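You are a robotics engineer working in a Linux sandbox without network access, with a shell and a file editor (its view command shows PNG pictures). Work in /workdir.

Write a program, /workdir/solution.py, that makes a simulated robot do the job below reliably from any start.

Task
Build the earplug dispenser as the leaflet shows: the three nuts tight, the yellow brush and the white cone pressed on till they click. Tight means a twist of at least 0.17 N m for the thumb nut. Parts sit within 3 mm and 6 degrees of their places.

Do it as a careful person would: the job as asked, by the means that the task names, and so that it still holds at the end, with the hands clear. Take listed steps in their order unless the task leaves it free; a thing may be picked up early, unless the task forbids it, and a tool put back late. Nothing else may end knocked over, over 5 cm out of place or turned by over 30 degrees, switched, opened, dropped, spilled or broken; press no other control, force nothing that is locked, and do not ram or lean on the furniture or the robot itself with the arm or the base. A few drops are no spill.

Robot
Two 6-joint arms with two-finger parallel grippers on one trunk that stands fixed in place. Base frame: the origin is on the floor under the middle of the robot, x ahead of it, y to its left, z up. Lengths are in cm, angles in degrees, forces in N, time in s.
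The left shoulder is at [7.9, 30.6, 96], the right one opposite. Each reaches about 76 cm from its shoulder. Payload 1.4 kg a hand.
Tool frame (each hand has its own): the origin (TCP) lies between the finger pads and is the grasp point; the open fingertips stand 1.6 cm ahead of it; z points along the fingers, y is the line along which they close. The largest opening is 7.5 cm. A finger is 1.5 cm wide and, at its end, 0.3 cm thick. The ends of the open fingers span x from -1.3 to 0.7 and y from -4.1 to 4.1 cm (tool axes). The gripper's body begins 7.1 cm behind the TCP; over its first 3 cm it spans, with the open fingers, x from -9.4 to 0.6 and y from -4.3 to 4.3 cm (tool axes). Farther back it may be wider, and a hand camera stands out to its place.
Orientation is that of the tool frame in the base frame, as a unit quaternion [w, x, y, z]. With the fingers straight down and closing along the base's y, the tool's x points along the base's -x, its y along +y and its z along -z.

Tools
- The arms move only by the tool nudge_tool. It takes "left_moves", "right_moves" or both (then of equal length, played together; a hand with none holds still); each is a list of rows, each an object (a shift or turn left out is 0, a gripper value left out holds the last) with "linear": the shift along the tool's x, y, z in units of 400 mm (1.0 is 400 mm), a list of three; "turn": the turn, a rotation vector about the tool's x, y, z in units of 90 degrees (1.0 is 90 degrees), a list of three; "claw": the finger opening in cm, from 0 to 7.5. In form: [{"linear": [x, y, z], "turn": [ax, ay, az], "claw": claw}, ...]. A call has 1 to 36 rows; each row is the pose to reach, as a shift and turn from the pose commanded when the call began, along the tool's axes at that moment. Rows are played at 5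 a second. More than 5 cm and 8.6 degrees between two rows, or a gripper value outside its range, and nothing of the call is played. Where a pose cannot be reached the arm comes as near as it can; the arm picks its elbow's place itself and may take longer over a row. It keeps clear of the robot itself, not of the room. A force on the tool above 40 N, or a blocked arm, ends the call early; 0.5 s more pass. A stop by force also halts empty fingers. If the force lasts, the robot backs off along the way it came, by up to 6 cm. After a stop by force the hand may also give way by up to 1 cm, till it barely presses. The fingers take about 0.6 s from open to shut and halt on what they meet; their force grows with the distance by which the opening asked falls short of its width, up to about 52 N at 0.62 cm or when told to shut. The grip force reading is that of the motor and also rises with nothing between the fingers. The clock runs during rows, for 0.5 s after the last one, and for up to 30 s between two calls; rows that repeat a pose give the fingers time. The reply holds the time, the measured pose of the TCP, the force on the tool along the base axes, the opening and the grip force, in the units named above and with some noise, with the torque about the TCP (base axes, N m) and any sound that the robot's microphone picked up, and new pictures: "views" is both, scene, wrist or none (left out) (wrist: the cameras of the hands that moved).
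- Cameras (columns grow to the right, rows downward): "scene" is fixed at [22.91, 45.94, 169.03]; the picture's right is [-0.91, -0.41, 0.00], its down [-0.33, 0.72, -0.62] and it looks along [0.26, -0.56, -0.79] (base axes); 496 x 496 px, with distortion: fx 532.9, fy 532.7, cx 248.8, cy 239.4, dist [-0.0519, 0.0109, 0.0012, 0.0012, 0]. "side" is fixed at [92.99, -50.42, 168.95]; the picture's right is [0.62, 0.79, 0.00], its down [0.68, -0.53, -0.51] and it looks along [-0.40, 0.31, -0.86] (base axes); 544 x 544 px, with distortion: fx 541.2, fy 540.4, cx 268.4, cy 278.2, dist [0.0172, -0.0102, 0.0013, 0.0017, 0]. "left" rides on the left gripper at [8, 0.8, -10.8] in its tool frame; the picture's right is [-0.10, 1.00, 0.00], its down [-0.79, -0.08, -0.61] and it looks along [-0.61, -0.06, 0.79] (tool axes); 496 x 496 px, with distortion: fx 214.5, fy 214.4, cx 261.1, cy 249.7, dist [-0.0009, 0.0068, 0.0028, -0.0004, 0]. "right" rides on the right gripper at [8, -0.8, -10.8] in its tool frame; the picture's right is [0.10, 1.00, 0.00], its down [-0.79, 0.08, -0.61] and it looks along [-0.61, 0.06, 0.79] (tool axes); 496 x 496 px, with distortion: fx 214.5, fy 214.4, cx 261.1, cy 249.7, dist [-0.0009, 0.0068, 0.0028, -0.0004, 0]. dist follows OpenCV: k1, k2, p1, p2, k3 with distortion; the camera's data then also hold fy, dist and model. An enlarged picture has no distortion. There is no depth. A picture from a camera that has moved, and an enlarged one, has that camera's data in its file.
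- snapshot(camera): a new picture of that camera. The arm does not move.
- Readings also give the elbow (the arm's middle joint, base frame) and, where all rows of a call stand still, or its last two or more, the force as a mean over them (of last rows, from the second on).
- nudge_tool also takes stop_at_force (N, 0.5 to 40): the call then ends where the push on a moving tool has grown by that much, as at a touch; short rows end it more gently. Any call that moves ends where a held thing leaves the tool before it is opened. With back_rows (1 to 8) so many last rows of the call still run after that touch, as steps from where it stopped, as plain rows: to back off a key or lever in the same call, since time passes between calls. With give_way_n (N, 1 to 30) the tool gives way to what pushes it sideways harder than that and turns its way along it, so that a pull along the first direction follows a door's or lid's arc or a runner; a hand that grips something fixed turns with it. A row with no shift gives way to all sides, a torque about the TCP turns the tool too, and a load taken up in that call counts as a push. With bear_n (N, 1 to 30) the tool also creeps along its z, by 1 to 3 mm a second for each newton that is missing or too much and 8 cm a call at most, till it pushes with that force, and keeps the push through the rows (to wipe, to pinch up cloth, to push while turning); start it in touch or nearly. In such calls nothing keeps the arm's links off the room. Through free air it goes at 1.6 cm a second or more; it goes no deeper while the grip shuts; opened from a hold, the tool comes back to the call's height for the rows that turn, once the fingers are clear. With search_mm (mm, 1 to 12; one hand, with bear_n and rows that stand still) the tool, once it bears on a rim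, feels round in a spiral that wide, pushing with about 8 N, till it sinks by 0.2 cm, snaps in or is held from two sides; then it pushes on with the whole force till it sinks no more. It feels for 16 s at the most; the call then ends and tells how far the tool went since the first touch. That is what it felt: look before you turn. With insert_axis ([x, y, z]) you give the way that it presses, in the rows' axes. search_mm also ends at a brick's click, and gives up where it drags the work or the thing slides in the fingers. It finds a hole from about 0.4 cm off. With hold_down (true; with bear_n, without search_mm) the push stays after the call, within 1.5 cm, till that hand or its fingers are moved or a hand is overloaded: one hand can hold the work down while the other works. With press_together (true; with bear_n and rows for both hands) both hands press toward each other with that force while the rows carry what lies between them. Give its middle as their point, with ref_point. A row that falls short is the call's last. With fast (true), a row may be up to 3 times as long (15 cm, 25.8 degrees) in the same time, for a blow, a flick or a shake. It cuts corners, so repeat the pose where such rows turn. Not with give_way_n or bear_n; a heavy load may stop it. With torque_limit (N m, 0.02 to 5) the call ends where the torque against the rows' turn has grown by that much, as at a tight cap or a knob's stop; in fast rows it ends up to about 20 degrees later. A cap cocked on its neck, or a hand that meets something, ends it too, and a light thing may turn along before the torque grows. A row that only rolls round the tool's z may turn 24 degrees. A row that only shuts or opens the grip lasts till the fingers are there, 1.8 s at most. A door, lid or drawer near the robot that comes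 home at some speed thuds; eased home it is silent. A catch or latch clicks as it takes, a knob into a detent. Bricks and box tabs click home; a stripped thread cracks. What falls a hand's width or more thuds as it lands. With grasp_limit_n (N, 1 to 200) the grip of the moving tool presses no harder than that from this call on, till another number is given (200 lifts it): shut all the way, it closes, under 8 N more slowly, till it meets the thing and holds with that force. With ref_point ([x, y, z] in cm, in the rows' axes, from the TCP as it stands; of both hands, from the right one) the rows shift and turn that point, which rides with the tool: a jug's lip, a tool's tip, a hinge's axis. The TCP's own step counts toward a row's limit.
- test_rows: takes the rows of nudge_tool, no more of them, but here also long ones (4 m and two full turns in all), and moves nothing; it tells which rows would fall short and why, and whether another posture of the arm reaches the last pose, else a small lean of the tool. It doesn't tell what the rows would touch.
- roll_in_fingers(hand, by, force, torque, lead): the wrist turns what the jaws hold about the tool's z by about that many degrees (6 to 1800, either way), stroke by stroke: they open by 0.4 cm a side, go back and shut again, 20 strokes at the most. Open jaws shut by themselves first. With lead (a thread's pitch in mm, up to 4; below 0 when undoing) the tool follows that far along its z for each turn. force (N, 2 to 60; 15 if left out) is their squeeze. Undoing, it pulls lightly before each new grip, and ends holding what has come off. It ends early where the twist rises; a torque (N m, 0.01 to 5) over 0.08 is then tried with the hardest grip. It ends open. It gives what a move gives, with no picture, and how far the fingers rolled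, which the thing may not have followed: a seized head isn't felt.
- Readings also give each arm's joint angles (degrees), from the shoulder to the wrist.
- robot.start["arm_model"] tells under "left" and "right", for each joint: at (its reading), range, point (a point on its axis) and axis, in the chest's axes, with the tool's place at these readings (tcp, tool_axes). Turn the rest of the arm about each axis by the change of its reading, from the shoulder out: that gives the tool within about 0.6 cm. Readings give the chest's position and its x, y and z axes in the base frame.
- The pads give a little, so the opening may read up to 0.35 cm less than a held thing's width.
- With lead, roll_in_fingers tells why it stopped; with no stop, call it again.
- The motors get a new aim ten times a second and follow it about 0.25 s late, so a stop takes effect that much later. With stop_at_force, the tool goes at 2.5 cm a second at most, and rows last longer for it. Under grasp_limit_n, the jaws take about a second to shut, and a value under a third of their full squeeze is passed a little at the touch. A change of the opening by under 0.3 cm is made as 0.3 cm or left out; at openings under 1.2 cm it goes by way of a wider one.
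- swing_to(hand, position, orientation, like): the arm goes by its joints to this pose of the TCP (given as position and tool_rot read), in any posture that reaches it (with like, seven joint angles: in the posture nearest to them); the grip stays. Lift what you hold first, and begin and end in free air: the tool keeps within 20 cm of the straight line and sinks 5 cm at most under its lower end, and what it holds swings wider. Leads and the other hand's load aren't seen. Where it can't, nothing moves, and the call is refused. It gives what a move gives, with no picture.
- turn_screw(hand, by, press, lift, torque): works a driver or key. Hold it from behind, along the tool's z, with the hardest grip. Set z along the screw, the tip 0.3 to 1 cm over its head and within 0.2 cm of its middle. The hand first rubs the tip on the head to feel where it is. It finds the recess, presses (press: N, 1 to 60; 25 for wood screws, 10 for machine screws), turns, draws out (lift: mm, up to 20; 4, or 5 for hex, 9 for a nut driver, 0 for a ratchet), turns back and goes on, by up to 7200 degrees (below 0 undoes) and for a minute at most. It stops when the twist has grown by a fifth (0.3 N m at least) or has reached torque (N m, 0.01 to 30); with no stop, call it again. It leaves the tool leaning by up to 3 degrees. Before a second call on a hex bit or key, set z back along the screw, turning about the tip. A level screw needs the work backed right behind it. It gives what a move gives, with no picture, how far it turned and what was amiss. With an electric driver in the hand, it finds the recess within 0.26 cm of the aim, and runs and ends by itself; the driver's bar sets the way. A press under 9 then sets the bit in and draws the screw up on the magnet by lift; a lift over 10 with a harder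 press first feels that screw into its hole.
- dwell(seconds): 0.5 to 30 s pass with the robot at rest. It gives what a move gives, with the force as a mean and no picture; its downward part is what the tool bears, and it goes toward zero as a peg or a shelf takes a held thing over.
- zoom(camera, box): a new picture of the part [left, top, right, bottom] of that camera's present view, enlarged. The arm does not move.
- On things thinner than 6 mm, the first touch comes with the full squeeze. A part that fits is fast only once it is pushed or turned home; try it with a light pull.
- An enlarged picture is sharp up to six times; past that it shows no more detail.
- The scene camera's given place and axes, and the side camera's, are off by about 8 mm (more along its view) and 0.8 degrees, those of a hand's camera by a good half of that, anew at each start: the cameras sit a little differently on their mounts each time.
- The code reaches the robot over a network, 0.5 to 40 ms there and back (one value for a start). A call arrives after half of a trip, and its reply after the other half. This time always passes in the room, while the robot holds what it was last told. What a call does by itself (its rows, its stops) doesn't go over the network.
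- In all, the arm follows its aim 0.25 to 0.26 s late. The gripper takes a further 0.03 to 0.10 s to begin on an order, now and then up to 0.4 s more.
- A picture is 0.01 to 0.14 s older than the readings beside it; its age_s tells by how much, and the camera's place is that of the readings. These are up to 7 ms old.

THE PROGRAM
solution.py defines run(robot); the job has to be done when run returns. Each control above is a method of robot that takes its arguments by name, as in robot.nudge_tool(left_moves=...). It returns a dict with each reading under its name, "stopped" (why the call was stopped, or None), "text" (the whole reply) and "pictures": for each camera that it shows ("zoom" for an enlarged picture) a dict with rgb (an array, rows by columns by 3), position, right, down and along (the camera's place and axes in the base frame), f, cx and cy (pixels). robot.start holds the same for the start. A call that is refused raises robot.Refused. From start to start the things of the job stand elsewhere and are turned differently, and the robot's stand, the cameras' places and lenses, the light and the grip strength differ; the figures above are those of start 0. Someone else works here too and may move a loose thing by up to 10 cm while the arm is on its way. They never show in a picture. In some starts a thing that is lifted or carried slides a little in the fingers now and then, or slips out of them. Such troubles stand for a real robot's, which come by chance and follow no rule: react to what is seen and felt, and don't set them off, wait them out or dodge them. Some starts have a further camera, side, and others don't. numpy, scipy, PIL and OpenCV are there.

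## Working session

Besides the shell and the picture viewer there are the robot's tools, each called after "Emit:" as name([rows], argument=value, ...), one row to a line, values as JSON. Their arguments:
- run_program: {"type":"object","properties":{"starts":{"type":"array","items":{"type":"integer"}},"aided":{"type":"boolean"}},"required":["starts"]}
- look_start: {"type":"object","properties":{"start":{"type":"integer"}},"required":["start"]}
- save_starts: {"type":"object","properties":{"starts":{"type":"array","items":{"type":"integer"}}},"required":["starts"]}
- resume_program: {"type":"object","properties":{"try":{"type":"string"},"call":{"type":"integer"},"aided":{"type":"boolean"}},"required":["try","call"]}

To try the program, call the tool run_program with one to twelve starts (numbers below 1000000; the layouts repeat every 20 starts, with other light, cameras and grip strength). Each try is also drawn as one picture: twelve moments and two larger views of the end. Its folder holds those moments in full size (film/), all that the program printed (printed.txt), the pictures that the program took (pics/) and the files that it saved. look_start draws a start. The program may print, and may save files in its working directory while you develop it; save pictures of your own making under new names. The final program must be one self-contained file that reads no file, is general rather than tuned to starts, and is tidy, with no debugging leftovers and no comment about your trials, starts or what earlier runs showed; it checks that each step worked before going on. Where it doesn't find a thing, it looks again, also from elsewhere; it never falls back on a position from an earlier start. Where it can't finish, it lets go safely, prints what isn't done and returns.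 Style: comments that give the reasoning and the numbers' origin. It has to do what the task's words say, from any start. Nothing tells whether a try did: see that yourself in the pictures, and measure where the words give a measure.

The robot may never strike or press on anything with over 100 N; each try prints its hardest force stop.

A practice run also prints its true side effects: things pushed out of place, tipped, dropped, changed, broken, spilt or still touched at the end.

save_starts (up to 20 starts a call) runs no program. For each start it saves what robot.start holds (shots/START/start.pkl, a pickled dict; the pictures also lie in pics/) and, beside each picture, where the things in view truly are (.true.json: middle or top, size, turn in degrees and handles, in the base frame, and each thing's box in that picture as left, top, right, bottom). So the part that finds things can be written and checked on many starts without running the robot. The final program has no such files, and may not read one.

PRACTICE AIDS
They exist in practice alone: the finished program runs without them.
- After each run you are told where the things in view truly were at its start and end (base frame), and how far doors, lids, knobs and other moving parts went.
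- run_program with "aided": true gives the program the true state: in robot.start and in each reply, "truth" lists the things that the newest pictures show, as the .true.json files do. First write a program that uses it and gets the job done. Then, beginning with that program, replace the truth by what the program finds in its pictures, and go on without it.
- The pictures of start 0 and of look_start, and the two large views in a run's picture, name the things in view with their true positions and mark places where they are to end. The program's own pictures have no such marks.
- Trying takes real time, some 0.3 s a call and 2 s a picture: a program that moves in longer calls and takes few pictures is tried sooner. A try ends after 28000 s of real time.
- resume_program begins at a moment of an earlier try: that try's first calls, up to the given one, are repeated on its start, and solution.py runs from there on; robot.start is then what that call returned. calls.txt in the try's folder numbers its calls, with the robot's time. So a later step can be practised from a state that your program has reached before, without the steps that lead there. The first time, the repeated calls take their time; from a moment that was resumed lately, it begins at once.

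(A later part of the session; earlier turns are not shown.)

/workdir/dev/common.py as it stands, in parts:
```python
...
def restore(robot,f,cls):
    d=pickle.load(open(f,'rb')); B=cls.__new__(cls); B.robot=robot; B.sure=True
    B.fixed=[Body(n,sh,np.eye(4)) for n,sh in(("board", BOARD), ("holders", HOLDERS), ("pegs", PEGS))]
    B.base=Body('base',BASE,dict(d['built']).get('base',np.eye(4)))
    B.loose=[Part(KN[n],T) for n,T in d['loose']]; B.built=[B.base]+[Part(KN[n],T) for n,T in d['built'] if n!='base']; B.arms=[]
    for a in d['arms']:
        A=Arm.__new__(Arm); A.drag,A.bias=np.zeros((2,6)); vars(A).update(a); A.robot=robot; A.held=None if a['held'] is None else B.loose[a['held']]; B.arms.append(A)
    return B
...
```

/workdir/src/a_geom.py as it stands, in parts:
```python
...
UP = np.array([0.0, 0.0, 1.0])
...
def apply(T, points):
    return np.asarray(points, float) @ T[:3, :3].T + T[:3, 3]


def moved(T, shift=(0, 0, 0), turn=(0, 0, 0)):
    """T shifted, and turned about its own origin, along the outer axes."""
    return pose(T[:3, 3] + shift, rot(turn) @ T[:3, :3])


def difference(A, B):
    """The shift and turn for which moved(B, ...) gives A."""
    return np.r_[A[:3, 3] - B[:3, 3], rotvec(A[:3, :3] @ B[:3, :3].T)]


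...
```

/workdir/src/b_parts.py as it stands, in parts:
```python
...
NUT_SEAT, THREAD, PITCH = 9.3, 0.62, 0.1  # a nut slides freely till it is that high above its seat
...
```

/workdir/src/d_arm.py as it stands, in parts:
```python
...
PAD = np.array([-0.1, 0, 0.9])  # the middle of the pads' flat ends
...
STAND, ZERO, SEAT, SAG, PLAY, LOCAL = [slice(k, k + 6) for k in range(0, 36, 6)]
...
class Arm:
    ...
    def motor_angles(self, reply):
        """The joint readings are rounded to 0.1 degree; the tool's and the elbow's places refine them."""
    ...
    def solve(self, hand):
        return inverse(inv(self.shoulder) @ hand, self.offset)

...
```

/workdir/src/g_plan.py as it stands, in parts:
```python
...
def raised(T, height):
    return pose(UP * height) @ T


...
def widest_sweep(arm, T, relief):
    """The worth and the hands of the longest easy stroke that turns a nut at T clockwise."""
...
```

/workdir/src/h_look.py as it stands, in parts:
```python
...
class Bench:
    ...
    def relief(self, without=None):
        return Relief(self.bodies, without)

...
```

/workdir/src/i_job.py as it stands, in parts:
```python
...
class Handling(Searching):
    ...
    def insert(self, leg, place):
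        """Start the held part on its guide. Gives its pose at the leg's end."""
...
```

View /tmp/a.png

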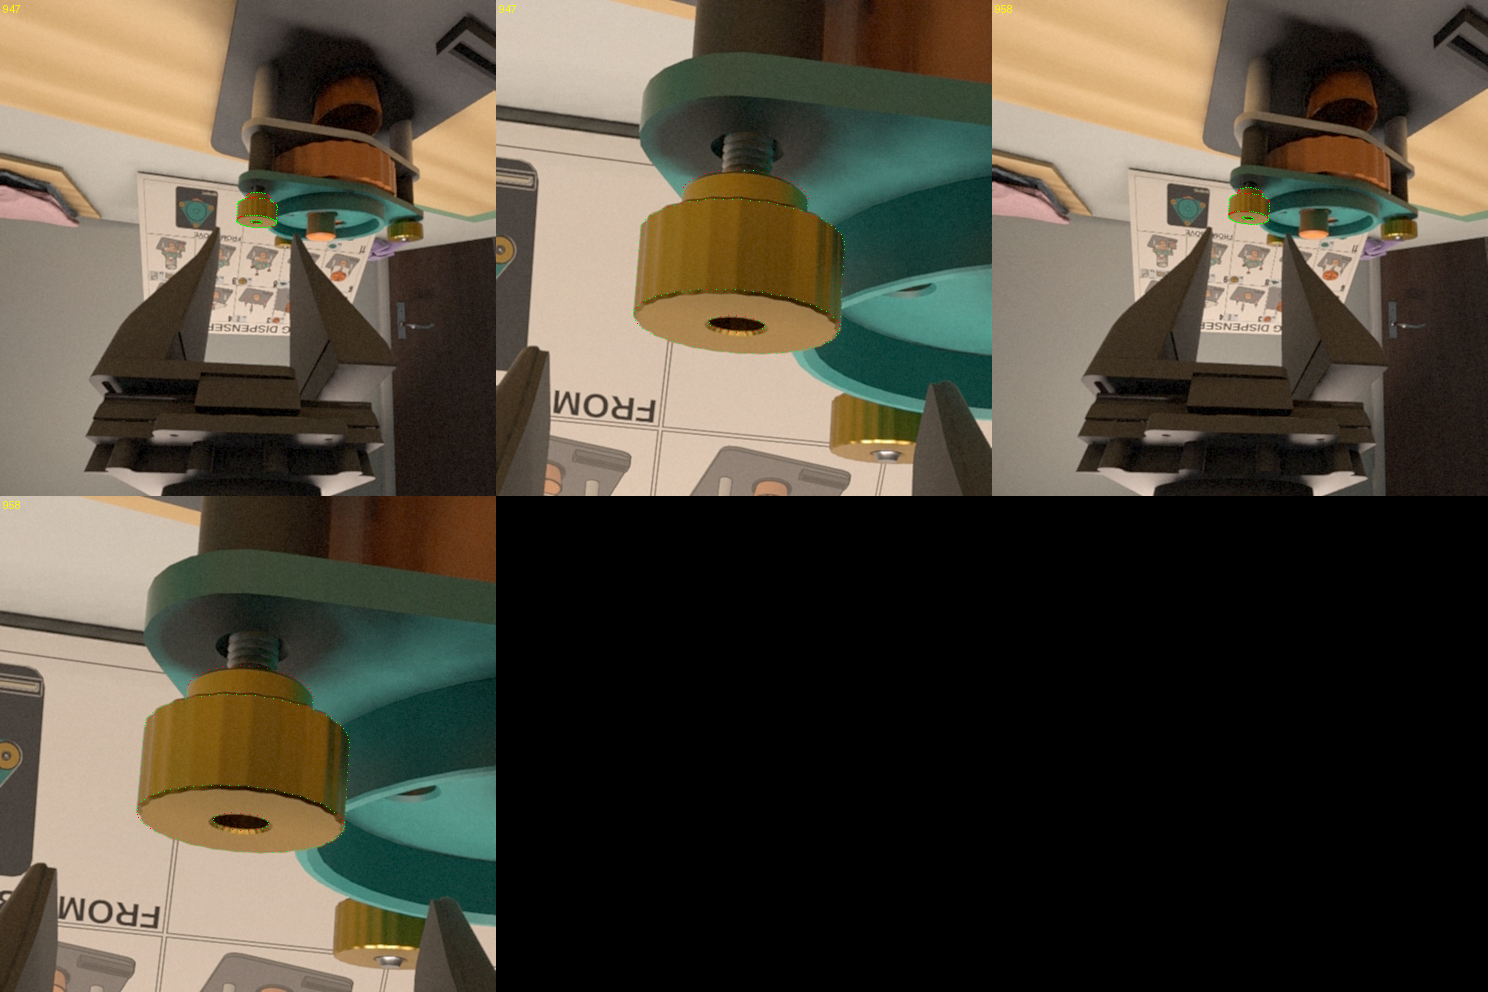

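```bash
cd /workdir; cat src/d_arm.py; grep -n "def widest_sweep" -A32 src/g_plan.py
```

```text
# ---------------------------------------------------------------- the arms
# Lengths are those of robot.start["arm_model"]. Poses are reckoned from the shoulder: the
# first joint's axis at the height of the second.

SHOULDERS = {"left": np.array([6.0, 30.0, 96.0]), "right": np.array([6.0, -30.0, 96.0])}
# Of the seven joint readings the third stays 0. The others count from these middles, in these senses.
MIDDLES, SENSES = (0, 0, 90, 0, 90, 0), {"left": (-1, 1, 1, 1, 1, -1), "right": (1, 1, 1, 1, -1, 1)}
LINKS = [((0, 0, 0), 2), ((2, 0, 0), 1), ((0, 0, 26.4), 1), ((24.5, 0, 6), 1), ((7.4, 0, 0), 2), ((0, 0, 0), 0)]
FLANGE = pose((16.63, 0, -4.4), [[0, 0, 1], [0, 1, 0], [-1, 0, 0]])
WRIST = inv(FLANGE)[:3, 3]  # where the last two axes meet, in the tool frame
UPPER_ARM, FOREARM = 26.4, np.hypot(24.5, 6)
STRAIGHT = np.degrees(np.arctan2(6, 24.5)) - 90  # the third joint's angle with the elbow straight
SPAN, SPARE = UPPER_ARM + FOREARM, 0.32  # shoulder to wrist, and what is spared of that to keep the elbow bent by 13 degrees
LOW, HIGH = np.array([-140, -80, -70, -84, -85, -115]), np.array([140, 110, 80, 84, 85, 115])
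STIFFNESS = np.radians([80, 80, 80, 10, 10, 10])  # N m for each degree that a joint trails its aim
LANDING = np.array([0.1, 0.25, 0.45, 0.3, 0.13, 0.12])  # degrees by which a joint that moves misses its goal


def chain(q):
    """The tool's pose, and a point on each joint's axis and that axis."""
    T, points, axes = np.eye(4), [], []
    for (offset, axis), a in zip(LINKS, q):
        T = T @ pose(offset, rot(np.eye(3)[axis] * a))
        points.append(T[:3, 3])
        axes.append(T[:3, axis])
    return T @ FLANGE, np.array(points), np.array(axes)


def forward(q):
    return chain(q)[0]


def shortfall(spare, offset):
    """How many cm the wrist lies nearer the shoulder than the angles say, where these spare so much of the span.

    Pictures show the elbow bent otherwise than it reads, so as to shift the hand by an offset that makes up for the
    wrist's own error. That is the same as a shifted shoulder, but for a rest that grows as the elbow straightens.
    The 23 was fitted to the hand cameras' true places."""
    return offset ** 2 / 4 / (spare + offset ** 2 / 23)


def inverse(T, offset=0.0):
    """Joint angles for one tool pose or many, and by how many cm each lies out of reach."""
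    R = T[..., :3, :3]
    x, y, z = np.moveaxis(T[..., :3, 3] + R @ WRIST, -1, 0)
    q1 = np.arctan2(y, x)
    c, s = np.cos(q1)[..., None], np.sin(q1)[..., None]
    ahead, across = c * R[..., 0, :] + s * R[..., 1, :], c * R[..., 1, :] - s * R[..., 0, :]
    pitch = np.arctan2(-R[..., 2, 2], ahead[..., 2])
    q5, q6 = np.arcsin(across[..., 2].clip(-1, 1)), np.arctan2(across[..., 0], across[..., 1])
    u, v = np.hypot(x, y) - 2 - 7.4 * np.cos(pitch), z + 7.4 * np.sin(pitch)
    offset = np.abs(offset * np.cos(q1))
    least = np.maximum(SPARE, 0.62 * offset - offset ** 2 / 23)  # a straighter elbow gains next to nothing
    beyond = np.hypot(u, v) + least + shortfall(least, offset) - SPAN
    both = SPAN - np.hypot(u, v) + beyond.clip(0) + offset ** 2 / 23
    span = np.clip(SPAN + offset ** 2 / 23 - (both + np.sqrt(both ** 2 - offset ** 2)) / 2, 5, SPAN)
    upper = np.arctan2(v, u) + np.arccos((UPPER_ARM ** 2 + span ** 2 - FOREARM ** 2) / (2 * UPPER_ARM * span))
    fore = np.arctan2(v, u) - np.arccos((FOREARM ** 2 + span ** 2 - UPPER_ARM ** 2) / (2 * FOREARM * span))
    q2 = np.pi / 2 - upper
    q3 = np.arctan2(6, 24.5) - fore - q2
    return np.degrees(np.stack([q1, q2, q3, pitch - q2 - q3, q5, q6], -1)), beyond


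def weight_torques(q):
    """N m at each joint from the arm's own weight, with rough masses (kg) for its links."""
    _, p, axes = chain(q)
    masses = [(1, 1.5, (p[1] + p[2]) / 2), (2, 1.0, (p[2] + p[3]) / 2), (3, 0.85, p[4]), (5, 0.7, p[4] + 8 * axes[5])]
    return sum((np.arange(6) <= link) * (np.cross(at - p, -0.0981 * mass * UP) * axes).sum(1)
               for link, mass, at in masses)


def friction(q):
    """Degrees by which each joint trails its aim as it slides. Measured; it grows with the load."""
    return (0.6, 0.65, 1.1, 1.0, 1.08, 0.84) + np.abs(weight_torques(q)) * (0, 0.125, 0, 0.3, 0.4, 0)


def droop(q):
    """Degrees by which each joint hangs under its aim besides."""
    return weight_torques(q) * (0, 0.028, 0.035, 0.2, 0.5, 0)


def attitude(azimuth, tilt, roll=0.0):
    """The tool's axes with the fingers tilted from straight down toward an azimuth."""
    return rot(UP * azimuth) @ rot((0, 180 - tilt, 0)) @ rot(UP * roll)


def camera_seat(side):
    """A hand camera's nominal pose in the tool frame."""
    y = 0.8 if side == "left" else -0.8
    along = unit((-0.6093, -0.075 * y, 0.7907))
    right = unit(np.cross(along, UP))
    return pose((8, y, -10.8), np.c_[right, np.cross(along, right), along])


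# One finger, as fitted to the hand cameras' pictures: its cross-sections from the tip to the root.
FINGER = [[(0.5, 0, 1.6), (-0.61, 0, 1.6), (0.44, 0.305, 1.6), (0.487, 0, 0.175), (-1.92, 0, 0.175)],
          [(0.477, 0.068, -0.865), (-2.875, 0.068, -0.865), (0.436, 0.687, -0.865)],
          [(0.436, 0.347, -5.29), (-6.935, 0.347, -5.29), (0.436, 2.5, -5.29)]]
PALM = Shape(box((-9.4, 0.8), (-7, 7), (-10, -5.3), 5), box((-9, 0), (-4.5, 4.5), (-24, -10), 5))
PAD = np.array([-0.1, 0, 0.9])  # the middle of the pads' flat ends


def fingers(opening):
    return Shape(*[Hull((np.array(a + b) + (0, opening / 2, 0)) * (1, side, 1), step=0.15)
                   for side in (-1, 1) for a, b in zip(FINGER, FINGER[1:])])


# What the readings don't tell about an arm, learnt from its camera by a Kalman filter: the
# shoulder's pose, each joint's zero, the camera's seat, each joint's sag for a N m, half its
# play, and a remainder that only holds near the present posture.
STAND, ZERO, SEAT, SAG, PLAY, LOCAL = [slice(k, k + 6) for k in range(0, 36, 6)]
LOCAL_SPREAD = np.array([0.08, 0.06, 0.08, 0.12, 0.12, 0.12])
FIRST_GUESS = np.r_[np.zeros(18), 0, 0.07, 0.07, 0, 0, 0, 0.25, 0, 0, 0, 0.1, 0.1, np.zeros(6)]
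FIRST_SPREAD = np.r_[2.5, 2.5, 1, 0.5, 0.5, 2, 1, 1, 1, 2.5, 2.5, 2.5, [0.4] * 3, [0.3] * 3,
                     0, 0.05, 0.05, 0.3, 0.3, 0, 0.12, 0, 0, 0.05, 0.1, 0.1, LOCAL_SPREAD]


class Trouble(Exception):
    """A step did not go as it should."""


class Gone(Trouble):
    """A part is not where it was thought to be."""


class Arm:
    """One arm. Its motors are at q, by the readings; its links are at self.angles."""

    def __init__(self, robot, side, floor):
        self.robot, self.side = robot, side
        self.guess = floor @ pose(SHOULDERS[side])
        self.state, self.spread = FIRST_GUESS.copy(), np.diag(FIRST_SPREAD ** 2)
        self.q = self.aim = self.motor_angles(robot.start)
        self.flank = np.zeros(6)  # -1 to 1: on which side of its play each joint lies
        self.drag, self.bias = np.zeros((2, 6))  # what the last landings add to friction and droop
        self.camera_seat = camera_seat(side)
        self.lens = robot.start["pictures"][side]
        self.held = None  # the part in the fingers
        self.clicked = False  # whether a clip was heard to go home
        self.grip = self.taken = None  # its pose in the tool frame: now, and when it was taken
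        self.read(robot.start)
        self.synchronise()

    def motor_angles(self, reply):
        """The joint readings are rounded to 0.1 degree; the tool's and the elbow's places refine them."""
        q = (np.delete(reply[self.side + "_joint angles"], 2) - MIDDLES) * SENSES[self.side]
        T, points, axes = chain(q)
        rows, misses = [np.eye(6) / 0.035], [np.zeros(6)]
        for name, point, joints, noise in (("_position", T[:3, 3], 6, 0.012), ("_elbow", points[2], 2, 0.02)):
            rows.append(np.radians(np.cross(axes, point - points)).T * (np.arange(6) < joints) / noise)
            misses.append((reply[self.side + name] - SHOULDERS[self.side] - point) / noise)
        return q + np.linalg.lstsq(np.vstack(rows), np.concatenate(misses), rcond=None)[0]

    def read(self, reply, way=()):
        q = self.motor_angles(reply)
        for step in np.diff([self.q, *way, q], axis=0):
            self.flank = np.clip(self.flank + step / np.maximum(self.state[PLAY], 0.08), -1, 1)
        self.bias = self.bias * np.exp(-norm(q - self.q) / 60)
        keep = np.ones(36)
        keep[LOCAL] = np.exp(-norm(q - self.q) / 40 - 0.15 * np.minimum(np.abs(q - self.q), 1))
        self.state, self.spread = self.state * keep, self.spread * np.outer(keep, keep)
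        self.spread[LOCAL, LOCAL] += np.diag(LOCAL_SPREAD ** 2 * (1 - keep[LOCAL] ** 2))
        self.q, self.reply, self.opening = q, reply, reply[self.side + "_gripper_width"]
        if self.held:
            self.held.T = self.hand @ self.grip

    def synchronise(self):
        """Make the commanded pose a known one again, with the elbow bent the usual way: swing_to sets both."""
        for _ in range(6):
            self.aim = inverse(forward(self.q))[0]
            T, like = forward(self.aim), np.insert(self.aim * SENSES[self.side] + MIDDLES, 2, 0)
            x, y, z, w = Rotation.from_matrix(T[:3, :3]).as_quat()
            try:
                return self.read(self.robot.swing_to(hand=self.side, position=(T[:3, 3] + SHOULDERS[self.side]).tolist(),
                                                     orientation=[w, x, y, z], like=like.tolist()))
            except self.robot.Refused:  # too near the trunk or too far out: 2.5 cm toward the middle of its reach
                step = 2.5 / 40 * unit(apply(inv(T), (38, 0, 10)))
                self.read(self.robot.nudge_tool(**{self.side + "_moves": [{"linear": step.tolist()}]}))
        raise Trouble(f"the {self.side} arm is stuck")

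    def error(self, q):
        """Link angles less motor angles, in the middle of the play."""
        return self.state[ZERO] + self.state[LOCAL] + self.state[SAG] * weight_torques(q)

    @property
    def shoulder(self):
        return moved(self.guess, *self.state[STAND].reshape(2, 3))

    @property
    def seat(self):
        return moved(self.camera_seat, *self.state[SEAT].reshape(2, 3))

    @property
    def angles(self):
        return self.q + self.error(self.q) - self.state[PLAY] * self.flank

    @property
    def offset(self):
        """By how many cm the errors in pitch swing the TCP, 23 cm from the wrist."""
        return 0.39 * self.state[ZERO][1:4].sum()

    @property
    def hand(self):
        return self.place(self.angles)

    def pull(self, angles):
        """The shortfall as a shift of the hand."""
        points = chain(angles)[1]
        span = self.shoulder[:3, :3] @ (points[3] - points[1])
        return -unit(span) * shortfall(SPAN - norm(span), self.offset * np.cos(np.radians(angles[0])))

    def place(self, angles):
        return moved(self.shoulder @ forward(angles), self.pull(angles))

    def solve(self, hand):
        return inverse(inv(self.shoulder) @ hand, self.offset)

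    def rates(self, angles, point=None):
        """The hand's shift (at a point; the TCP if none) and turn for a degree of each joint."""
        T, points, axes = chain(angles)
        shoulder = self.shoulder
        point = apply(shoulder, T[:3, 3]) if point is None else point
        axes = axes @ shoulder[:3, :3].T
        rates, elbow = np.r_[np.radians(np.cross(axes, point - apply(shoulder, points))).T, axes.T], np.eye(6)[2]
        rates[:3, 2] += self.pull(angles + elbow) - self.pull(angles)
        return rates

    def camera_rates(self):
        """How the camera's pose depends on the filter's state."""
        hand = self.hand
        eye = apply(hand, self.seat[:3, 3])
        joints, stand = self.rates(self.angles, eye), np.eye(6)
        stand[:3, 3:] = np.radians(np.cross(np.eye(3), eye - self.shoulder[:3, 3])).T
        return np.hstack([stand, joints, np.kron(np.eye(2), hand[:3, :3]), joints * weight_torques(self.q),
                          -joints * self.flank, joints])

    def learn(self, rates, free):
        """Take over what a fit found about a pose whose prior came from this filter."""
        gain = self.spread @ rates.T @ free.stiffness
        self.state = self.state + gain @ difference(free.T, free.start)
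        self.spread = self.spread - gain @ (inv(free.stiffness) - free.spread) @ gain.T

    def camera(self):
        hand = self.hand
        return Camera(hand @ self.seat, [Body("fingers", fingers(self.opening), hand), Body("palm", PALM, hand)])

    def picture(self, camera, left, top, size):
        box = [float(left), float(top), float(left + size), float(top + size)]
        return View(self.robot.zoom(camera=self.side, box=box)["pictures"]["zoom"], camera)

    def close_up(self, camera, points):
        """The most enlarged picture that shows all these points."""
        local, full = apply(inv(camera.T), points), len(self.lens["rgb"])
        pixels = (self.lens["cx"], self.lens["cy"]) + self.lens["f"] * local[:, :2] / local[:, 2:].clip(1)
        low, high = pixels.min(0).clip(0, full), pixels.max(0).clip(0, full)
        size = np.clip((high - low).max() + 24, full / 6, full)
        return self.picture(camera, *((low + high - size) / 2).clip(0, full - size), size)

    def send(self, aims, claws=None, way=(), **options):
        """Play joint aims as rows, one each, with more between them where a row would be too long."""
        rows, last = [], self.aim
        for aim, claw in zip(aims, np.broadcast_to(claws, len(aims))):
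            step = difference(forward(aim), forward(last))
            count = int(max(norm(step[:3]) / 4.8, norm(step[3:]) / 8.3)) + 1
            rows += [(last + (aim - last) * (k + 1) / count, claw) for k in range(count)]
            last = aim
        while rows:
            back, moves, turn = inv(forward(self.aim)), [], 0
            while rows and len(moves) < 36 and norm(turn) < 160:
                self.aim, claw = rows.pop(0)
                T = back @ forward(self.aim)
                turn = rotvec(T[:3, :3])
                moves.append({"linear": (T[:3, 3] / 40).tolist(), "turn": (turn / 90).tolist()})
                if claw is not None:
                    moves[-1]["claw"] = float(min(claw, 7.5))
            try:
                reply = self.robot.nudge_tool(**{self.side + "_moves": moves}, **options)
            except self.robot.Refused as refusal:
                self.synchronise()
                raise Trouble(f"a move was refused: {refusal}") from refusal
            self.clicked |= "snap" in reply["text"] or "click" in reply["text"]
            if reply["stopped"] or "out of reach" in reply["text"] or self.motor_angles(reply)[2] < STRAIGHT + 5:
                note("STOP", extra(reply))
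                self.read(reply)
                self.synchronise()
                break
        else:
            self.read(reply, way)
        if self.held and not self.clasps(self.held.kind):
            raise Gone(f"the {self.held.name} slipped out of the fingers")
        return reply

    def clasps(self, kind):
        """Whether the opening suits a part of this kind; the pads give by up to 0.35 cm."""
        return max(kind.width - 0.7, kind.width / 3) < self.opening < kind.width + 0.4

    def effort(self, angles, force, torque=(0, 0, 0)):
        """By how many degrees the aims must lead for the pads to exert this force (N) and torque (N m)."""
        rates = self.rates(angles, apply(self.shoulder @ forward(angles), PAD))
        return (np.degrees(force @ rates[:3]) / 100 + torque @ rates[3:]) / STIFFNESS

    def rest(self, q):
        """The aim at which motors at q bear just the weight of the arm and of what it holds."""
        return q - droop(q) - self.bias + self.effort(q, UP * (self.held.kind.weight if self.held else 0))

    def lead(self, path):
        """For links that are to pass these angles: the motors' angles, and aims that lead them by their friction."""
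        way, aims, last, flank, motor, idle = [], [], self.angles, self.flank, self.q, np.inf
        for angles in path:
            sense = np.sign(angles - last) * (np.abs(angles - last) > 0.01)
            flank, idle = np.where(sense, sense, flank), np.where(sense, 0, idle + 1)
            motor = np.where(sense, angles - self.error(angles - self.state[ZERO]) + self.state[PLAY] * flank, motor)
            way.append(motor)
            aims.append(self.rest(motor) + (friction(motor) + self.drag) * flank * (idle < 3))  # it is two rows late
            last = np.where(sense, angles, last)
        return way, aims

    def follow(self, path, claw=None, clear=False):
        """Take the links through these angles, one set a row, and leave the motors at rest.

        If the hand is known to end in clear air, what the joints miss their goals by is learnt from."""
        way, aims = self.lead(path)
        rest = self.rest(way[-1])
        reply = self.send(aims + [aims[-1]] * 2 + [rest], claw, way[:-4])
        if reply["stopped"] or np.abs(self.q - way[-1]).max() > 12:
            raise Trouble(reply["stopped"] or f"the {self.side} arm fell short")
        if clear:
            miss, sense = (self.q - way[-1]).clip(-1, 1), np.sign((aims[-1] - rest).round(1))
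            self.drag = (self.drag - 0.15 * sense * miss).clip(-0.4, 0.6)
            self.bias = self.bias + np.where(sense, 0.2, 0.4 * (np.abs(miss) > 0.15)) * miss
        return reply

    def line(self, hand, speed=1.5, claw=None):
        """Move the hand straight to this pose."""
        step = difference(hand, self.hand)
        shares = np.linspace(0, 1, int(norm(step[:3])) + 2)
        path = self.solve(np.array([moved(self.hand, s * step[:3], s * step[3:]) for s in shares]))[0]
        return self.follow(paced(path.clip(LOW, HIGH), speed), claw)

    def settle(self, goal, point, weights, tries=10):
        """Trim the hand toward a goal till the weighted miss, at a point of the tool frame, is under 1.

        A joint that is left alone stays put, so each trim moves only those that help more than they scatter."""
        goal = self.place(self.solve(goal)[0])  # as near as the arm can come
        for left in range(tries, -1, -1):
            at = apply(self.hand, point)
            miss = weights @ np.r_[apply(goal, point) - at, difference(goal, self.hand)[3:]]
            if norm(miss) < 1 + 0.08 * (tries - left) or not left:
                note("settle", tries - left, norm(miss))
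                return norm(miss)
            rates, trims = weights @ self.rates(self.angles, at), []
            for joints in list(product((0, 1), repeat=6))[1:]:
                J = rates * joints
                step = np.linalg.solve(J.T @ J + 0.02 * np.eye(6), J.T @ miss)
                trims.append((norm(miss - J @ step) ** 2 + 0.4 * norm(J * LANDING) ** 2, step))
            self.follow([self.angles + min(trims, key=lambda trim: trim[0])[1]], clear=True)

    def claw(self, opening, rows=3, **options):
        return self.send([self.aim] * rows, opening, **options)


def paced(path, speed=3.5, gentle=0.3):
    """Sets of joint angles along a path, a row apart: up to speed cm a row, gently at both ends.

    A nearly straight elbow turns far for each cm and takes a while to settle, so there the hand goes slowly."""
    path = np.array(path)
    steps = [difference(forward(b), forward(a)) for a, b in zip(path, path[1:])]
    slowing = (speed / np.interp(path[1:, 2], (-50, -36), (1, 4.5))).clip(1)
    marks = np.cumsum([0, *slowing * [max(norm(s[:3]), norm(s[3:]) / 2, 1e-6) for s in steps]])
    half, step = [0.0], gentle
    while half[-1] < marks[-1] / 2:
        half.append(half[-1] + step)
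        step = min(step * 1.8, speed)
    half = np.array(half) * marks[-1] / 2 / half[-1]
    stops = np.r_[half[1:], marks[-1] - half[-2::-1]]
    return np.stack([np.interp(stops, marks, column) for column in path.T], 1)
177:def widest_sweep(arm, T, relief):
178-    """The worth and the hands of the longest easy stroke that turns a nut at T clockwise."""
179-    tools, base = grasps(NUT)
180-    options = (T @ SPUN)[::-1]
181-    costs, hands = hold_costs(arm, NUT, options, relief, 1.5), options @ tools[:, None]
182-    some = np.isfinite(costs)
183-    costs[some] += np.where((relief.body_depth(arm, hands[some]) > -0.8) | (strain(arm, hands[some]) > 2), np.inf, 0)
184-    # The fingertips cover the nut's head and no more, which keeps them off the collar beside it.
185-    costs[np.abs(tools[:, 2] @ (0.5, 0, 1.6, 1) - 0.75) > 0.12] = np.inf
186-    costs = np.tile(costs, 2)
187-    best = (-np.inf, None)
188-    for tool, price, row in zip(tools, base, costs):
189-        for run in np.split(np.arange(len(row)), np.flatnonzero(np.diff(row < 4)) + 1):
190-            worth = (1 - row[run] / 6).sum() * (1 - price / 3)
191-            if worth > best[0]:
192-                best = (worth, options[run[1:-1] % len(options)] @ tool)
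193-    return best
```

```bash
cd /workdir; cat > dev/s_.py <<'E'
import sys,pickle; sys.path.insert(0,'/workdir'); import solution as S; from solution import *
class R: pass
B=restore(R(),'runs/041_start224/ck_904.pkl',Job)
nut=B.built[-1]; print(nut.name,nut.T[:3,3])
seat = moved(nut.T, UP * (NUT_SEAT - nut.T[2, 3])); relief=B.relief(nut)
for a in B.arms:
    w,sw=widest_sweep(a,seat,relief); print(a.side,w,len(sw), a.state[ZERO])
arm=B.arms[1]; print(arm.side)
q=arm.solve(sw)[0]
for k in range(len(sw)): print(k,q[k], apply(sw[k],PAD)-nut.T[:3,3], sw[k][:3,1], sw[k][:3,2])
f=open('runs/041_start224/rec.pkl','rb'); n=0
while n<1230:
    name,kw,r=pickle.load(f)
    if n in (908,909,910,911,948,949,951,952,953,954,962,1219,1227):
        arm.q=arm.motor_angles(r); first=raised(sw[0],0.57 if n<1000 else .3)
        print(n,arm.q,arm.angles,apply(first,PAD)-apply(arm.hand,PAD),difference(first,arm.hand)[3:],r['right_ft_force'],r['right_wrist_torque'],r['right_gripper_width'])
    n+=1
E
timeout 250 python dev/s_.py 2>&1 | cut -c1-240 | head -70; sed -n 1,80p src/g_plan.py; grep -n "COLLAR" src/b_parts.py
```

```text
thumb nut [-2.18 -6.29  9.92]
right 16.18047752657131 25 [-0.04  0.22  0.03 -0.95  1.17  3.1 ]
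left 1.1648796845772171 2 [-0.59  0.29 -0.77  0.82 -0.05 -0.61]
left
0 [-48.51  69.22 -37.86 -10.44  25.05  -9.55] [0.   0.   0.98] [0.36 0.93 0.  ] [ 0.89 -0.34 -0.31]
1 [-47.29  67.51 -34.11 -13.4   19.2   -7.26] [0.   0.   0.98] [0.44 0.9  0.  ] [ 0.85 -0.42 -0.31]
908 [ 30.8  -15.54  15.21  74.19   0.31   0.5 ] [ 30.21 -15.06  14.93  74.97   0.15  -0.07] [ 34.21 -59.61 -15.87] [  5.25 -57.64 -47.62] [0.2, 1.3, 0.8] [0.0, -0.01, -0.01] 3.32
909 [ 30.8  -15.54  15.21  74.19   0.31   0.5 ] [ 30.21 -15.06  14.93  74.97   0.15  -0.07] [ 34.21 -59.61 -15.87] [  5.25 -57.64 -47.62] [-6.4, -0.3, -0.7] [0.02, -0.04, 0.03] 3.32
910 [ 30.81 -15.54  15.2   74.19   0.31   0.5 ] [ 30.21 -15.06  14.93  74.97   0.16  -0.06] [ 34.21 -59.62 -15.87] [  5.25 -57.63 -47.63] [-3.1, 0.5, 0.6] [-0.05, 0.04, 0.02] 3.32
911 [ 30.81 -15.54  15.2   74.19   0.31   0.5 ] [ 30.21 -15.06  14.93  74.97   0.16  -0.06] [ 34.21 -59.62 -15.87] [  5.25 -57.63 -47.63] [-4.3, 0.2, -0.7] [-0.04, -0.04, -0.02] 3.32
948 [ 30.81 -15.55  15.18  74.17   0.21   0.6 ] [ 30.21 -15.07  14.9   74.95   0.05   0.04] [ 34.18 -59.61 -15.89] [  5.24 -57.57 -47.49] [-0.3, -0.4, -0.4] [0.05, -0.01, 0.03] 3.32
949 [ 30.81 -15.55  15.18  74.17   0.21   0.6 ] [ 30.21 -15.07  14.9   74.95   0.05   0.04] [ 34.18 -59.61 -15.89] [  5.24 -57.57 -47.49] [-3.6, -0.4, -0.1] [0.02, 0.02, -0.03] 3.32
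951 [ 30.81 -15.55  15.18  74.17   0.21   0.6 ] [ 30.21 -15.07  14.9   74.95   0.05   0.04] [ 34.18 -59.61 -15.89] [  5.24 -57.57 -47.49] [1.9, -0.2, 0.0] [0.0, 0.01, 0.0] 3.32
952 [ 30.81 -15.55  15.18  74.17   0.21   0.6 ] [ 30.21 -15.07  14.9   74.95   0.05   0.04] [ 34.18 -59.61 -15.89] [  5.24 -57.57 -47.49] [-1.1, 0.9, -0.5] [0.0, -0.02, -0.09] 3.32
953 [ 30.81 -15.55  15.18  74.17   0.21   0.6 ] [ 30.21 -15.07  14.9   74.95   0.05   0.04] [ 34.18 -59.61 -15.89] [  5.24 -57.57 -47.49] [-3.8, 0.4, 0.2] [-0.01, -0.06, 0.01] 3.28
954 [ 30.81 -15.55  15.18  74.17   0.21   0.6 ] [ 30.21 -15.07  14.9   74.95   0.05   0.04] [ 34.18 -59.61 -15.89] [  5.24 -57.57 -47.49] [-3.8, 1.1, -0.6] [0.03, -0.1, 0.01] 3.28
962 [ 30.81 -15.54  15.17  74.16   0.21   0.6 ] [ 30.21 -15.06  14.9   74.94   0.05   0.03] [ 34.17 -59.61 -15.89] [  5.24 -57.55 -47.48] [-4.1, 0.6, -0.8] [0.0, -0.04, 0.0] 3.28
1219 [ 30.81 -15.54  15.21  74.08   0.01   0.7 ] [ 30.21 -15.06  14.93  74.86  -0.15   0.14] [ 34.13 -59.57 -16.14] [  5.32 -57.49 -47.28] [-3.1, 1.1, 1.3] [0.0, 0.04, -0.03] 3.28
1227 [ 30.81 -15.54  15.21  74.08   0.01   0.7 ] [ 30.21 -15.06  14.93  74.86  -0.15   0.14] [ 34.13 -59.57 -16.14] [  5.32 -57.49 -47.28] [-3.9, 0.4, 1.9] [0.05, -0.02, -0.01] 3.28


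# ---------------------------------------------------------------- planning grasps
# The jaws always close across a part's axis. A grasp has to suit both the place where the part
# lies and the place where it goes; where none does, the part is set down on the board between
# two grasps, which also hands it from one arm to the other. Costs are plain numbers: about 1
# for something that is a little awkward.

REGRASP = 4.0
CONTACTS = [(PAD, 0.0), (np.array([0.15, 0, 1.25]), 0.6), (np.array([-0.3, 0, 1.25]), 0.6)]
ROOMS = [(1.6, 1, 0.0), (0.8, 1, 0.5), (0.4, 0, 2.5)]  # how much wider than a part the jaws open, margin, cost
SPUN = np.array([pose(R=rot(UP * spin)) for spin in range(0, 360, 5)])


@lru_cache(None)
def grasps(kind):
    """Poses of the tool in a part's frame, and the cost of each."""
    points, found = np.r_[finger_points(kind.width + 0.6, kind.width + 0.7), BODY_POINTS, CAMERA_POINTS["right"]], []
    tilts = np.r_[-30:83:4] if kind.keyed else np.unique(np.r_[-180:180:4, 46:76:2, 49:60])  # far off, each degree counts
    across = pose(R=rot(UP * 90))  # the only way to take the card
    spins = SPUN[:kind.spins // 5] if kind.keyed and kind is not CARD else [across]
    # A wall is taken where it crosses the fingers, which is farther back the flatter they lie.
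    contacts = CONTACTS + [(np.array([0.15, 0, z]), 0.6) for z in (0.5, 0.0) if kind is TUBE]
    for tilt, (contact, cost), height, offset in product(tilts, contacts, kind.heights, {kind.offset, -kind.offset}):
        R = attitude(0, tilt)
        grasp = pose((0, offset, height) - R @ contact, R)
        if kind.shape.distance(apply(across @ grasp, points)).min() > 0.08:
            cost += 0.3 * kind.heights.index(height) + 1.5 * (height > kind.height + 0.05)  # held by the pads' corners only
            found += [(spin @ grasp, cost) for spin in spins]
    return tuple(map(np.array, zip(*found)))


def aliases(kind, T):
    """The poses in which a part stands as it does at T."""
    same = SPUN[::kind.spins // 5] if kind.keyed else SPUN
    if kind.flips:
        same = np.r_[same, same @ pose(UP * kind.height, rot((180, 0, 0)))]
    return T @ same


def raised(T, height):
    return pose(UP * height) @ T


def trunk_clearance(arm, hands):
    """How far each hand is from where the robot refuses to go. Balls, box and post were fitted to test_rows' answers."""
    balls = np.array([(0, 0, 0, 6), (9, 0, -11, 4), (-4.4, 4, -8, 6), (-4.4, -4, -8, 6), (-4.4, 0, -16.6, 6)])
    placed = pose(SHOULDERS[arm.side]) @ inv(arm.shoulder) @ hands @ np.c_[balls[:, :3], np.ones(len(balls))].T
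    x, y, z = placed[..., 0, :], np.abs(placed[..., 1, :]), placed[..., 2, :]
    trunk, post = norm(np.array([x - 14, y - 40, z - 88]).clip(0), axis=0), np.hypot(x - 6, y - 30) - 3
    return (np.minimum(trunk, post) - balls[:, 3]).min(-1)


def strain(arm, hands, short=0.6):
    """The cost of reaching each hand: a stretched arm lands less exactly, and joints need some play left.

    It is infinite where the arm falls short by more than so many cm; the pads' length makes up for a little."""
    q, beyond = arm.solve(hands)
    left, clearance = np.minimum(q - LOW, HIGH - q).min(-1), trunk_clearance(arm, hands)
    cost = (((beyond + 7.3) / 5).clip(0) ** 2 + (1.7 * beyond + 2.7).clip(0) ** 2 + ((15 - left) / 12).clip(0) ** 2
            + ((5 - clearance) / 2).clip(0) ** 2 + (q[..., 4] / 75) ** 2 + (q[..., 5] / 150) ** 2)
    return np.where((beyond < short) & (left > 2) & (clearance > 1.5), cost, np.inf)


def crowding(arm, hands, relief):
    """The cost of passing closely over things."""
    return np.interp(relief.body_depth(arm, hands), (-2, -0.4, -0.15), (0, 1, 2.5))


def hold_costs(arm, kind, options, relief, lift):
    """For each grasp and each of these poses: the cost of holding a part there and of lifting it."""
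    hands = options @ grasps(kind)[0][:, None]
    cost = np.full(hands.shape[:2], np.inf)
    some = hands[..., 2, 2] < 0.1
    cost[some] = strain(arm, hands[some])
    some = np.isfinite(cost)
    cost[some] += np.where(relief.depth(hands[some], CAMERA_POINTS[arm.side], 1) < 0, 0, np.inf)  # the camera rules out most
    some = np.isfinite(cost)
    hands = hands[some]
    cramped = np.full(len(hands), np.inf)
86:COLLAR = Kind("collar plate",
101:             YELLOW, (0, 90, 180), (1.3, 0, [1.8, 1.4, 2.2]), [(*BRUSH_HOLE, 8.7)], 0.6, COLLAR)
105:            [(0, 0, 9.3)], 1.2, COLLAR, flips=True, weight=0.6)
109:KINDS = [CUP, LONG, AXLE, SHORT, RING, WHEEL, COLLAR, NUT, BRUSH, CONE, CARD, TUBE, LID]
112:LAID = {AXLE: (0, 19, 0), COLLAR: (0, -18.5, 0), WHEEL: (4, 32, 0), CUP: (-14.5, 15, 0), CARD: (-16, 5.5, 0),
114:DECKS = {AXLE: 5.0, WHEEL: 7.8, COLLAR: 8.5}  # how high over the base a part lies that has fallen on one of these
```

```bash
cd /workdir; sed -i 's/arm=B.arms\[1\]/arm=B.arms[0]/' dev/s_.py; timeout 250 python dev/s_.py 2>&1 | cut -c1-240 | head -70; sed -n 80,100p src/g_plan.py; sed -n 84,100p src/b_parts.py; cat src/f_room.py | sed -n 1,80p
```

```text
thumb nut [-2.18 -6.29  9.92]
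right 16.18047752657131 25 [-0.04  0.22  0.03 -0.95  1.17  3.1 ]
left 1.1648796845772171 2 [-0.59  0.29 -0.77  0.82 -0.05 -0.61]
right
0 [ 24.58  39.33  20.9  -34.43 -42.49  17.95] [0.   0.   0.98] [0.36 0.93 0.  ] [ 0.89 -0.34 -0.31]
1 [ 25.75  40.63  17.33 -29.31 -48.    21.89] [0.   0.   0.98] [0.44 0.9  0.  ] [ 0.85 -0.42 -0.31]
908 [  3.47  54.59 -38.12  54.3   40.11 -66.6 ] [  3.25  55.23 -37.76  53.6   41.2  -63.35] [-0.82  0.61 -1.16] [ 14.71 -26.84 -92.11] [0.2, 1.3, 0.8] [0.0, -0.01, -0.01] 3.32
909 [  3.42  54.77 -38.73  55.09  40.11 -66.7 ] [  3.19  55.41 -38.37  54.39  41.21 -63.45] [-0.75  0.67 -1.24] [ 14.52 -27.09 -92.17] [-6.4, -0.3, -0.7] [0.02, -0.04, 0.03] 3.32
910 [  3.46  55.16 -39.33  56.08  40.11 -66.9 ] [  3.24  55.8  -38.98  55.37  41.2  -63.66] [-0.56  0.64 -1.12] [ 14.13 -27.63 -92.46] [-3.1, 0.5, 0.6] [-0.05, 0.04, 0.02] 3.32
911 [  3.52  55.62 -40.29  56.99  40.18 -67.7 ] [  3.29  56.26 -39.93  56.28  41.27 -64.46] [-0.57  0.6  -1.12] [ 14.49 -27.61 -93.04] [-4.3, 0.2, -0.7] [-0.04, -0.04, -0.02] 3.32
948 [  3.3   55.48 -38.18  55.79  40.98 -66.6 ] [  3.08  56.12 -37.82  55.08  42.07 -63.36] [-0.11  0.58 -0.36] [ 12.34 -28.06 -92.78] [-0.3, -0.4, -0.4] [0.05, -0.01, 0.03] 3.32
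949 [  3.78  55.53 -38.4   55.79  40.38 -67.2 ] [  3.56  56.17 -38.05  55.08  41.47 -63.96] [-0.17  0.3  -0.34] [ 13.54 -28.12 -93.24] [-3.6, -0.4, -0.1] [0.02, 0.02, -0.03] 3.32
951 [  3.19  55.09 -38.37  53.23  40.99 -66.5 ] [  2.96  55.73 -38.01  52.53  42.08 -63.25] [-1.25  0.62 -1.07] [ 14.59 -25.58 -92.09] [1.9, -0.2, 0.0] [0.0, 0.01, 0.0] 3.32
952 [  3.49  55.57 -39.23  53.89  40.18 -67.2 ] [  3.27  56.21 -38.87  53.19  41.27 -63.96] [-1.32  0.57 -0.91] [ 15.62 -26.12 -92.37] [-1.1, 0.9, -0.5] [0.0, -0.02, -0.09] 3.32
953 [  3.44  55.81 -39.72  54.4   40.2  -67.6 ] [  3.21  56.45 -39.36  53.7   41.29 -64.35] [-1.33  0.62 -0.9 ] [ 15.74 -26.18 -92.58] [-3.8, 0.4, 0.2] [-0.01, -0.06, 0.01] 3.28
954 [  3.59  55.99 -40.15  54.93  40.19 -68.2 ] [  3.37  56.63 -39.79  54.22  41.28 -64.95] [-1.29  0.5  -0.92] [ 16.12 -26.16 -93.09] [-3.8, 1.1, -0.6] [0.03, -0.1, 0.01] 3.28
962 [  3.51  55.93 -40.06  54.92  40.38 -68.1 ] [  3.28  56.57 -39.7   54.22  41.47 -64.85] [-1.25  0.52 -0.95] [ 15.86 -26.08 -93.06] [-4.1, 0.6, -0.8] [0.0, -0.04, 0.0] 3.28
1219 [  2.06  54.3  -34.58  51.51  46.   -68.2 ] [  1.84  54.93 -34.22  50.8   47.07 -64.95] [-0.47  0.44 -0.98] [ 11.59 -22.13 -94.55] [-3.1, 1.1, 1.3] [0.0, 0.04, -0.03] 3.28
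1227 [  2.01  54.12 -34.16  51.02  46.11 -68.2 ] [  1.79  54.76 -33.8   50.32  47.18 -64.95] [-0.51  0.46 -0.99] [ 11.7  -21.85 -94.52] [-3.9, 0.4, 1.9] [0.05, -0.02, -0.01] 3.28
    cramped = np.full(len(hands), np.inf)
    for gap, margin, price in ROOMS:
        rest = np.isinf(cramped)
        cramped[rest] = np.where(relief.fits(arm, hands[rest], kind.width, gap, margin), price, np.inf)
    cost[some] = (np.maximum(cost[some], strain(arm, raised(hands, lift), 0.95)) + cramped + crowding(arm, hands, relief)
                  + 2.5 * relief.depth(raised(hands, lift - 2.5), SIGHT_LINE, 0).clip(0, 1))
    return cost


def holds(arm, kind, options, relief, lift=4.0, extra=0.0):
    """For each grasp: the least cost of holding a part at one of these poses, and that pose."""
    cost = hold_costs(arm, kind, options, relief, lift) + extra
    return cost.min(1), options[cost.argmin(1)]


def resting_places(kind, relief, count):
    """Poses on free parts of the board in which a part can be set down."""
    clear = kind.size + 0.6
    cells = np.array([(x, y, 0.0) for x in range(-18, 10) for y in range(-36, 37)])
    cells = cells[within(cells, BOARD_X, BOARD_Y, -clear)]
    disc = np.array([r * heading(a) for r in np.linspace(0, clear, 6) for a in range(0, 360, 15)])
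                            Lathe([(0, 2.2), (1.088, 2.2), (1.088, 4.66), (0.95, 4.8), (0, 4.8)])),
             ORANGE, (0,), (2.2, 0, [3.8]), [(0, 0, 6.4)], 2.8, AXLE, fall=0.5, spins=90, keyed=True, weight=1.0)
COLLAR = Kind("collar plate",
              Shape(slab(PLATE, (0, 0.5), ROD_HOLES + [(0, 0, 1.21), (1.29, 2.37, 0.84), (*BRUSH_HOLE, 0.45)], 24),
                    Lathe([(4.08, 0.5), (4.37, 0.5), (4.37, 1.7), (4.2, 1.7), (4.08, 1.58)], step=0.3)),
              TEAL, (0,), (0.42, 4.18, [1.6, 1.25]), [(0, 0, 8.8)], 2.3, fall=0.5, spins=360, keyed=True, weight=0.7)
NUT = Kind("thumb nut", Shape(Lathe([(0.325, 0.08), (0.41, 0), (0.754, 0), (0.754, 0.56), (1.217, 0.56), (1.217, 1.59),
                                      (0.325, 1.59)], step=0.1)),
           YELLOW, (0, 50, 90, 180), (2.4, 0, [1.3, 1.15, 1.6, 0.75]), on_rods(NUT_SEAT + THREAD),
           ROD_TOP - NUT_SEAT - THREAD, weight=0.3)
RIBS = [r * heading(a + d) + UP * z for a in range(0, 360, 60) for d in (-6.3, 6.3)
        for r, z in ((1.5, 0.98), (1.59, 1.8), (0.45, 3.38))]
CONE = Kind("cone", Shape(Lathe([(0, 1.0), (1.12, 1.0), (1.12, 0.1), (1.22, 0), (1.515, 0), (1.515, 0.98), (1.15, 1.8), (0, 1.8)],
                                step=0.1), Hull(RIBS, step=0.15)),
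            PALE, (0, 90, 122), (3.1, 0, [1.1, 0.8, 1.7]), [(0, 0, 10.2)], 1.0, WHEEL, spins=60)
BRUSH = Kind("brush", Shape(Lathe([(0, 0), (0.31, 0), (0.39, 0.08), (0.39, 0.6), (0.65, 0.6), (0.65, 2.33), (0.58, 2.4),
                                   (0, 2.4)], step=0.1)),


# ---------------------------------------------------------------- room for the hand
# Everything stands on the table and is reached from above, so a map of heights tells all:
# a hand that is above it is free, and so is its way straight up.

CELL = 0.125
CORNER = np.array([-32.0, -64.0])
MARGINS = (0.13, 0.38, 1.0)  # kept sideways: the fingers keep one, the rest of the hand the next
CRUISE = 9.0  # long moves pass over the tallest loose part, wherever someone may have put it


@lru_cache(3)
def bare_heights(back):
    cells = np.stack(np.meshgrid(np.arange(512), np.arange(1024), indexing="ij"), -1) * CELL + CORNER
    x, y = cells[..., 0], cells[..., 1]
    heights = np.where(x < -25.5, -12, ground(cells))
    # Behind the board leans the leaflet; beside it lie other people's things.
    behind = back + np.where(np.abs(y) < 26, 16.0, 21.0)
    return np.maximum(heights, np.where(x > behind, (3 * (x - behind)).clip(0, 30), -12)).astype(np.float32)


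@lru_cache(None)
def skin(shape):
    """Points all over a shape, nowhere farther apart than the smaller margin."""
    points = [shape.points]
    for solid in shape.solids:
        low, high = solid.table[:, 0].min(0), solid.table[:, 0].max(0)
        grid = np.stack(np.meshgrid(*[np.linspace(a, b, int((b - a) / 0.16) + 2) for a, b in zip(low, high)]), -1)
        grid = grid.reshape(-1, 3)
        points.append(grid[np.abs(solid.distance(grid) + 0.1) < 0.12])
    return np.concatenate(points)


@lru_cache(None)
def finger_points(closed, opened):
    """Points along the edges of the room that the fingers sweep between two openings."""
    # At each z: the x of the slanted edge, and how far the inner and the outer face stand back.
    table = np.array([(-6.6, -9.3, 0.35, 2.5), (-5.3, -9.3, 0.35, 2.5), (-4, -6, 0.27, 2.0), (-0.87, -2.9, 0.07, 0.7),
                      (0.18, -1.95, 0, 0.53), (1.6, -0.65, 0, 0.32)])
    levels = np.r_[np.arange(1.6, -1, -0.4), np.arange(-1.4, -6.7, -0.65)]
    back, inner, outer = [np.interp(levels, table[:, 0], column) for column in table.T[1:]]
    inner, outer = inner + closed / 2, outer + opened / 2
    return np.concatenate([np.c_[0.52 + a * (back - 0.52), side * (inner + b * (outer - inner)), levels] for side in (-1, 1)
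                           for a, b in ((0, 0), (0, 0.5), (0, 1), (0.5, 1), (1, 1), (1, 0.5), (1, 0))])


# The rail, the gripper's barrel, the block on it and the camera's bar.
BODY_POINTS = np.array(
    [*product(np.linspace(-9.4, 0.6, 7), np.linspace(-4.3, 4.3, 6), [-7.1]),
     *product((-9.4, 0.6), np.linspace(-4.3, 4.3, 6), [-9.0]),
     *[3.1 * heading(a) + (-4.4, 0, z) for a in range(0, 360, 45) for z in np.arange(-10.5, -21, -2)],
     *product([-9.2], (-1.2, 1.2), (-10.5, -12)),
     *product(np.arange(0, 8, 1.5), [0], [-11.7])])
# The camera is a drum behind its lens. It hangs under the fingers and so limits how flat they can lie.
CAMERA_POINTS = {side: apply(camera_seat(side), [heading(a) - UP * z for a in (90, *range(180, 361, 30)) for z in (0, 2.55)])
                 for side in SHOULDERS}
# The wrist's motor stands out from the last joint, and does not turn with it.
MOTOR_POINTS = np.array([(x, *r * heading(a)[:2]) for x, r in ((-4, 3.3), (-6.8, 3.3), (-9.6, 3.3), (-9.6, 1.3))
                         for a in range(0, 360, 36)])
SIGHT_LINE = np.linspace((8, 0, -10.8), PAD, 30)[:26]  # from the camera nearly to the pads


class Relief:
    """The heights of all that stands on the table (but for one part), spread sideways by each of the margins."""

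    def __init__(self, bodies, without):
        # A part that is seen far back shows that the table is free up to there.
        heights = bare_heights(max(int(without.middle[0]) - 12, 0) if without else 0).copy()
        for body in bodies:
            if body.shape is not BOARD and body is not without:
                points = apply(body.T, skin(body.shape))
                np.maximum.at(heights, self.cells(points), points[:, 2])
        self.maps = [cv2.dilate(heights, cv2.getStructuringElement(cv2.MORPH_ELLIPSE, (int(2 * margin / CELL) + 1,) * 2))
                     for margin in MARGINS]

    @staticmethod
    def cells(points):
        return tuple(((points[..., k] - np.float32(CORNER[k])) / CELL + 0.5).astype(np.int32).clip(0, size - 1)
                     for k, size in enumerate((512, 1024)))
```

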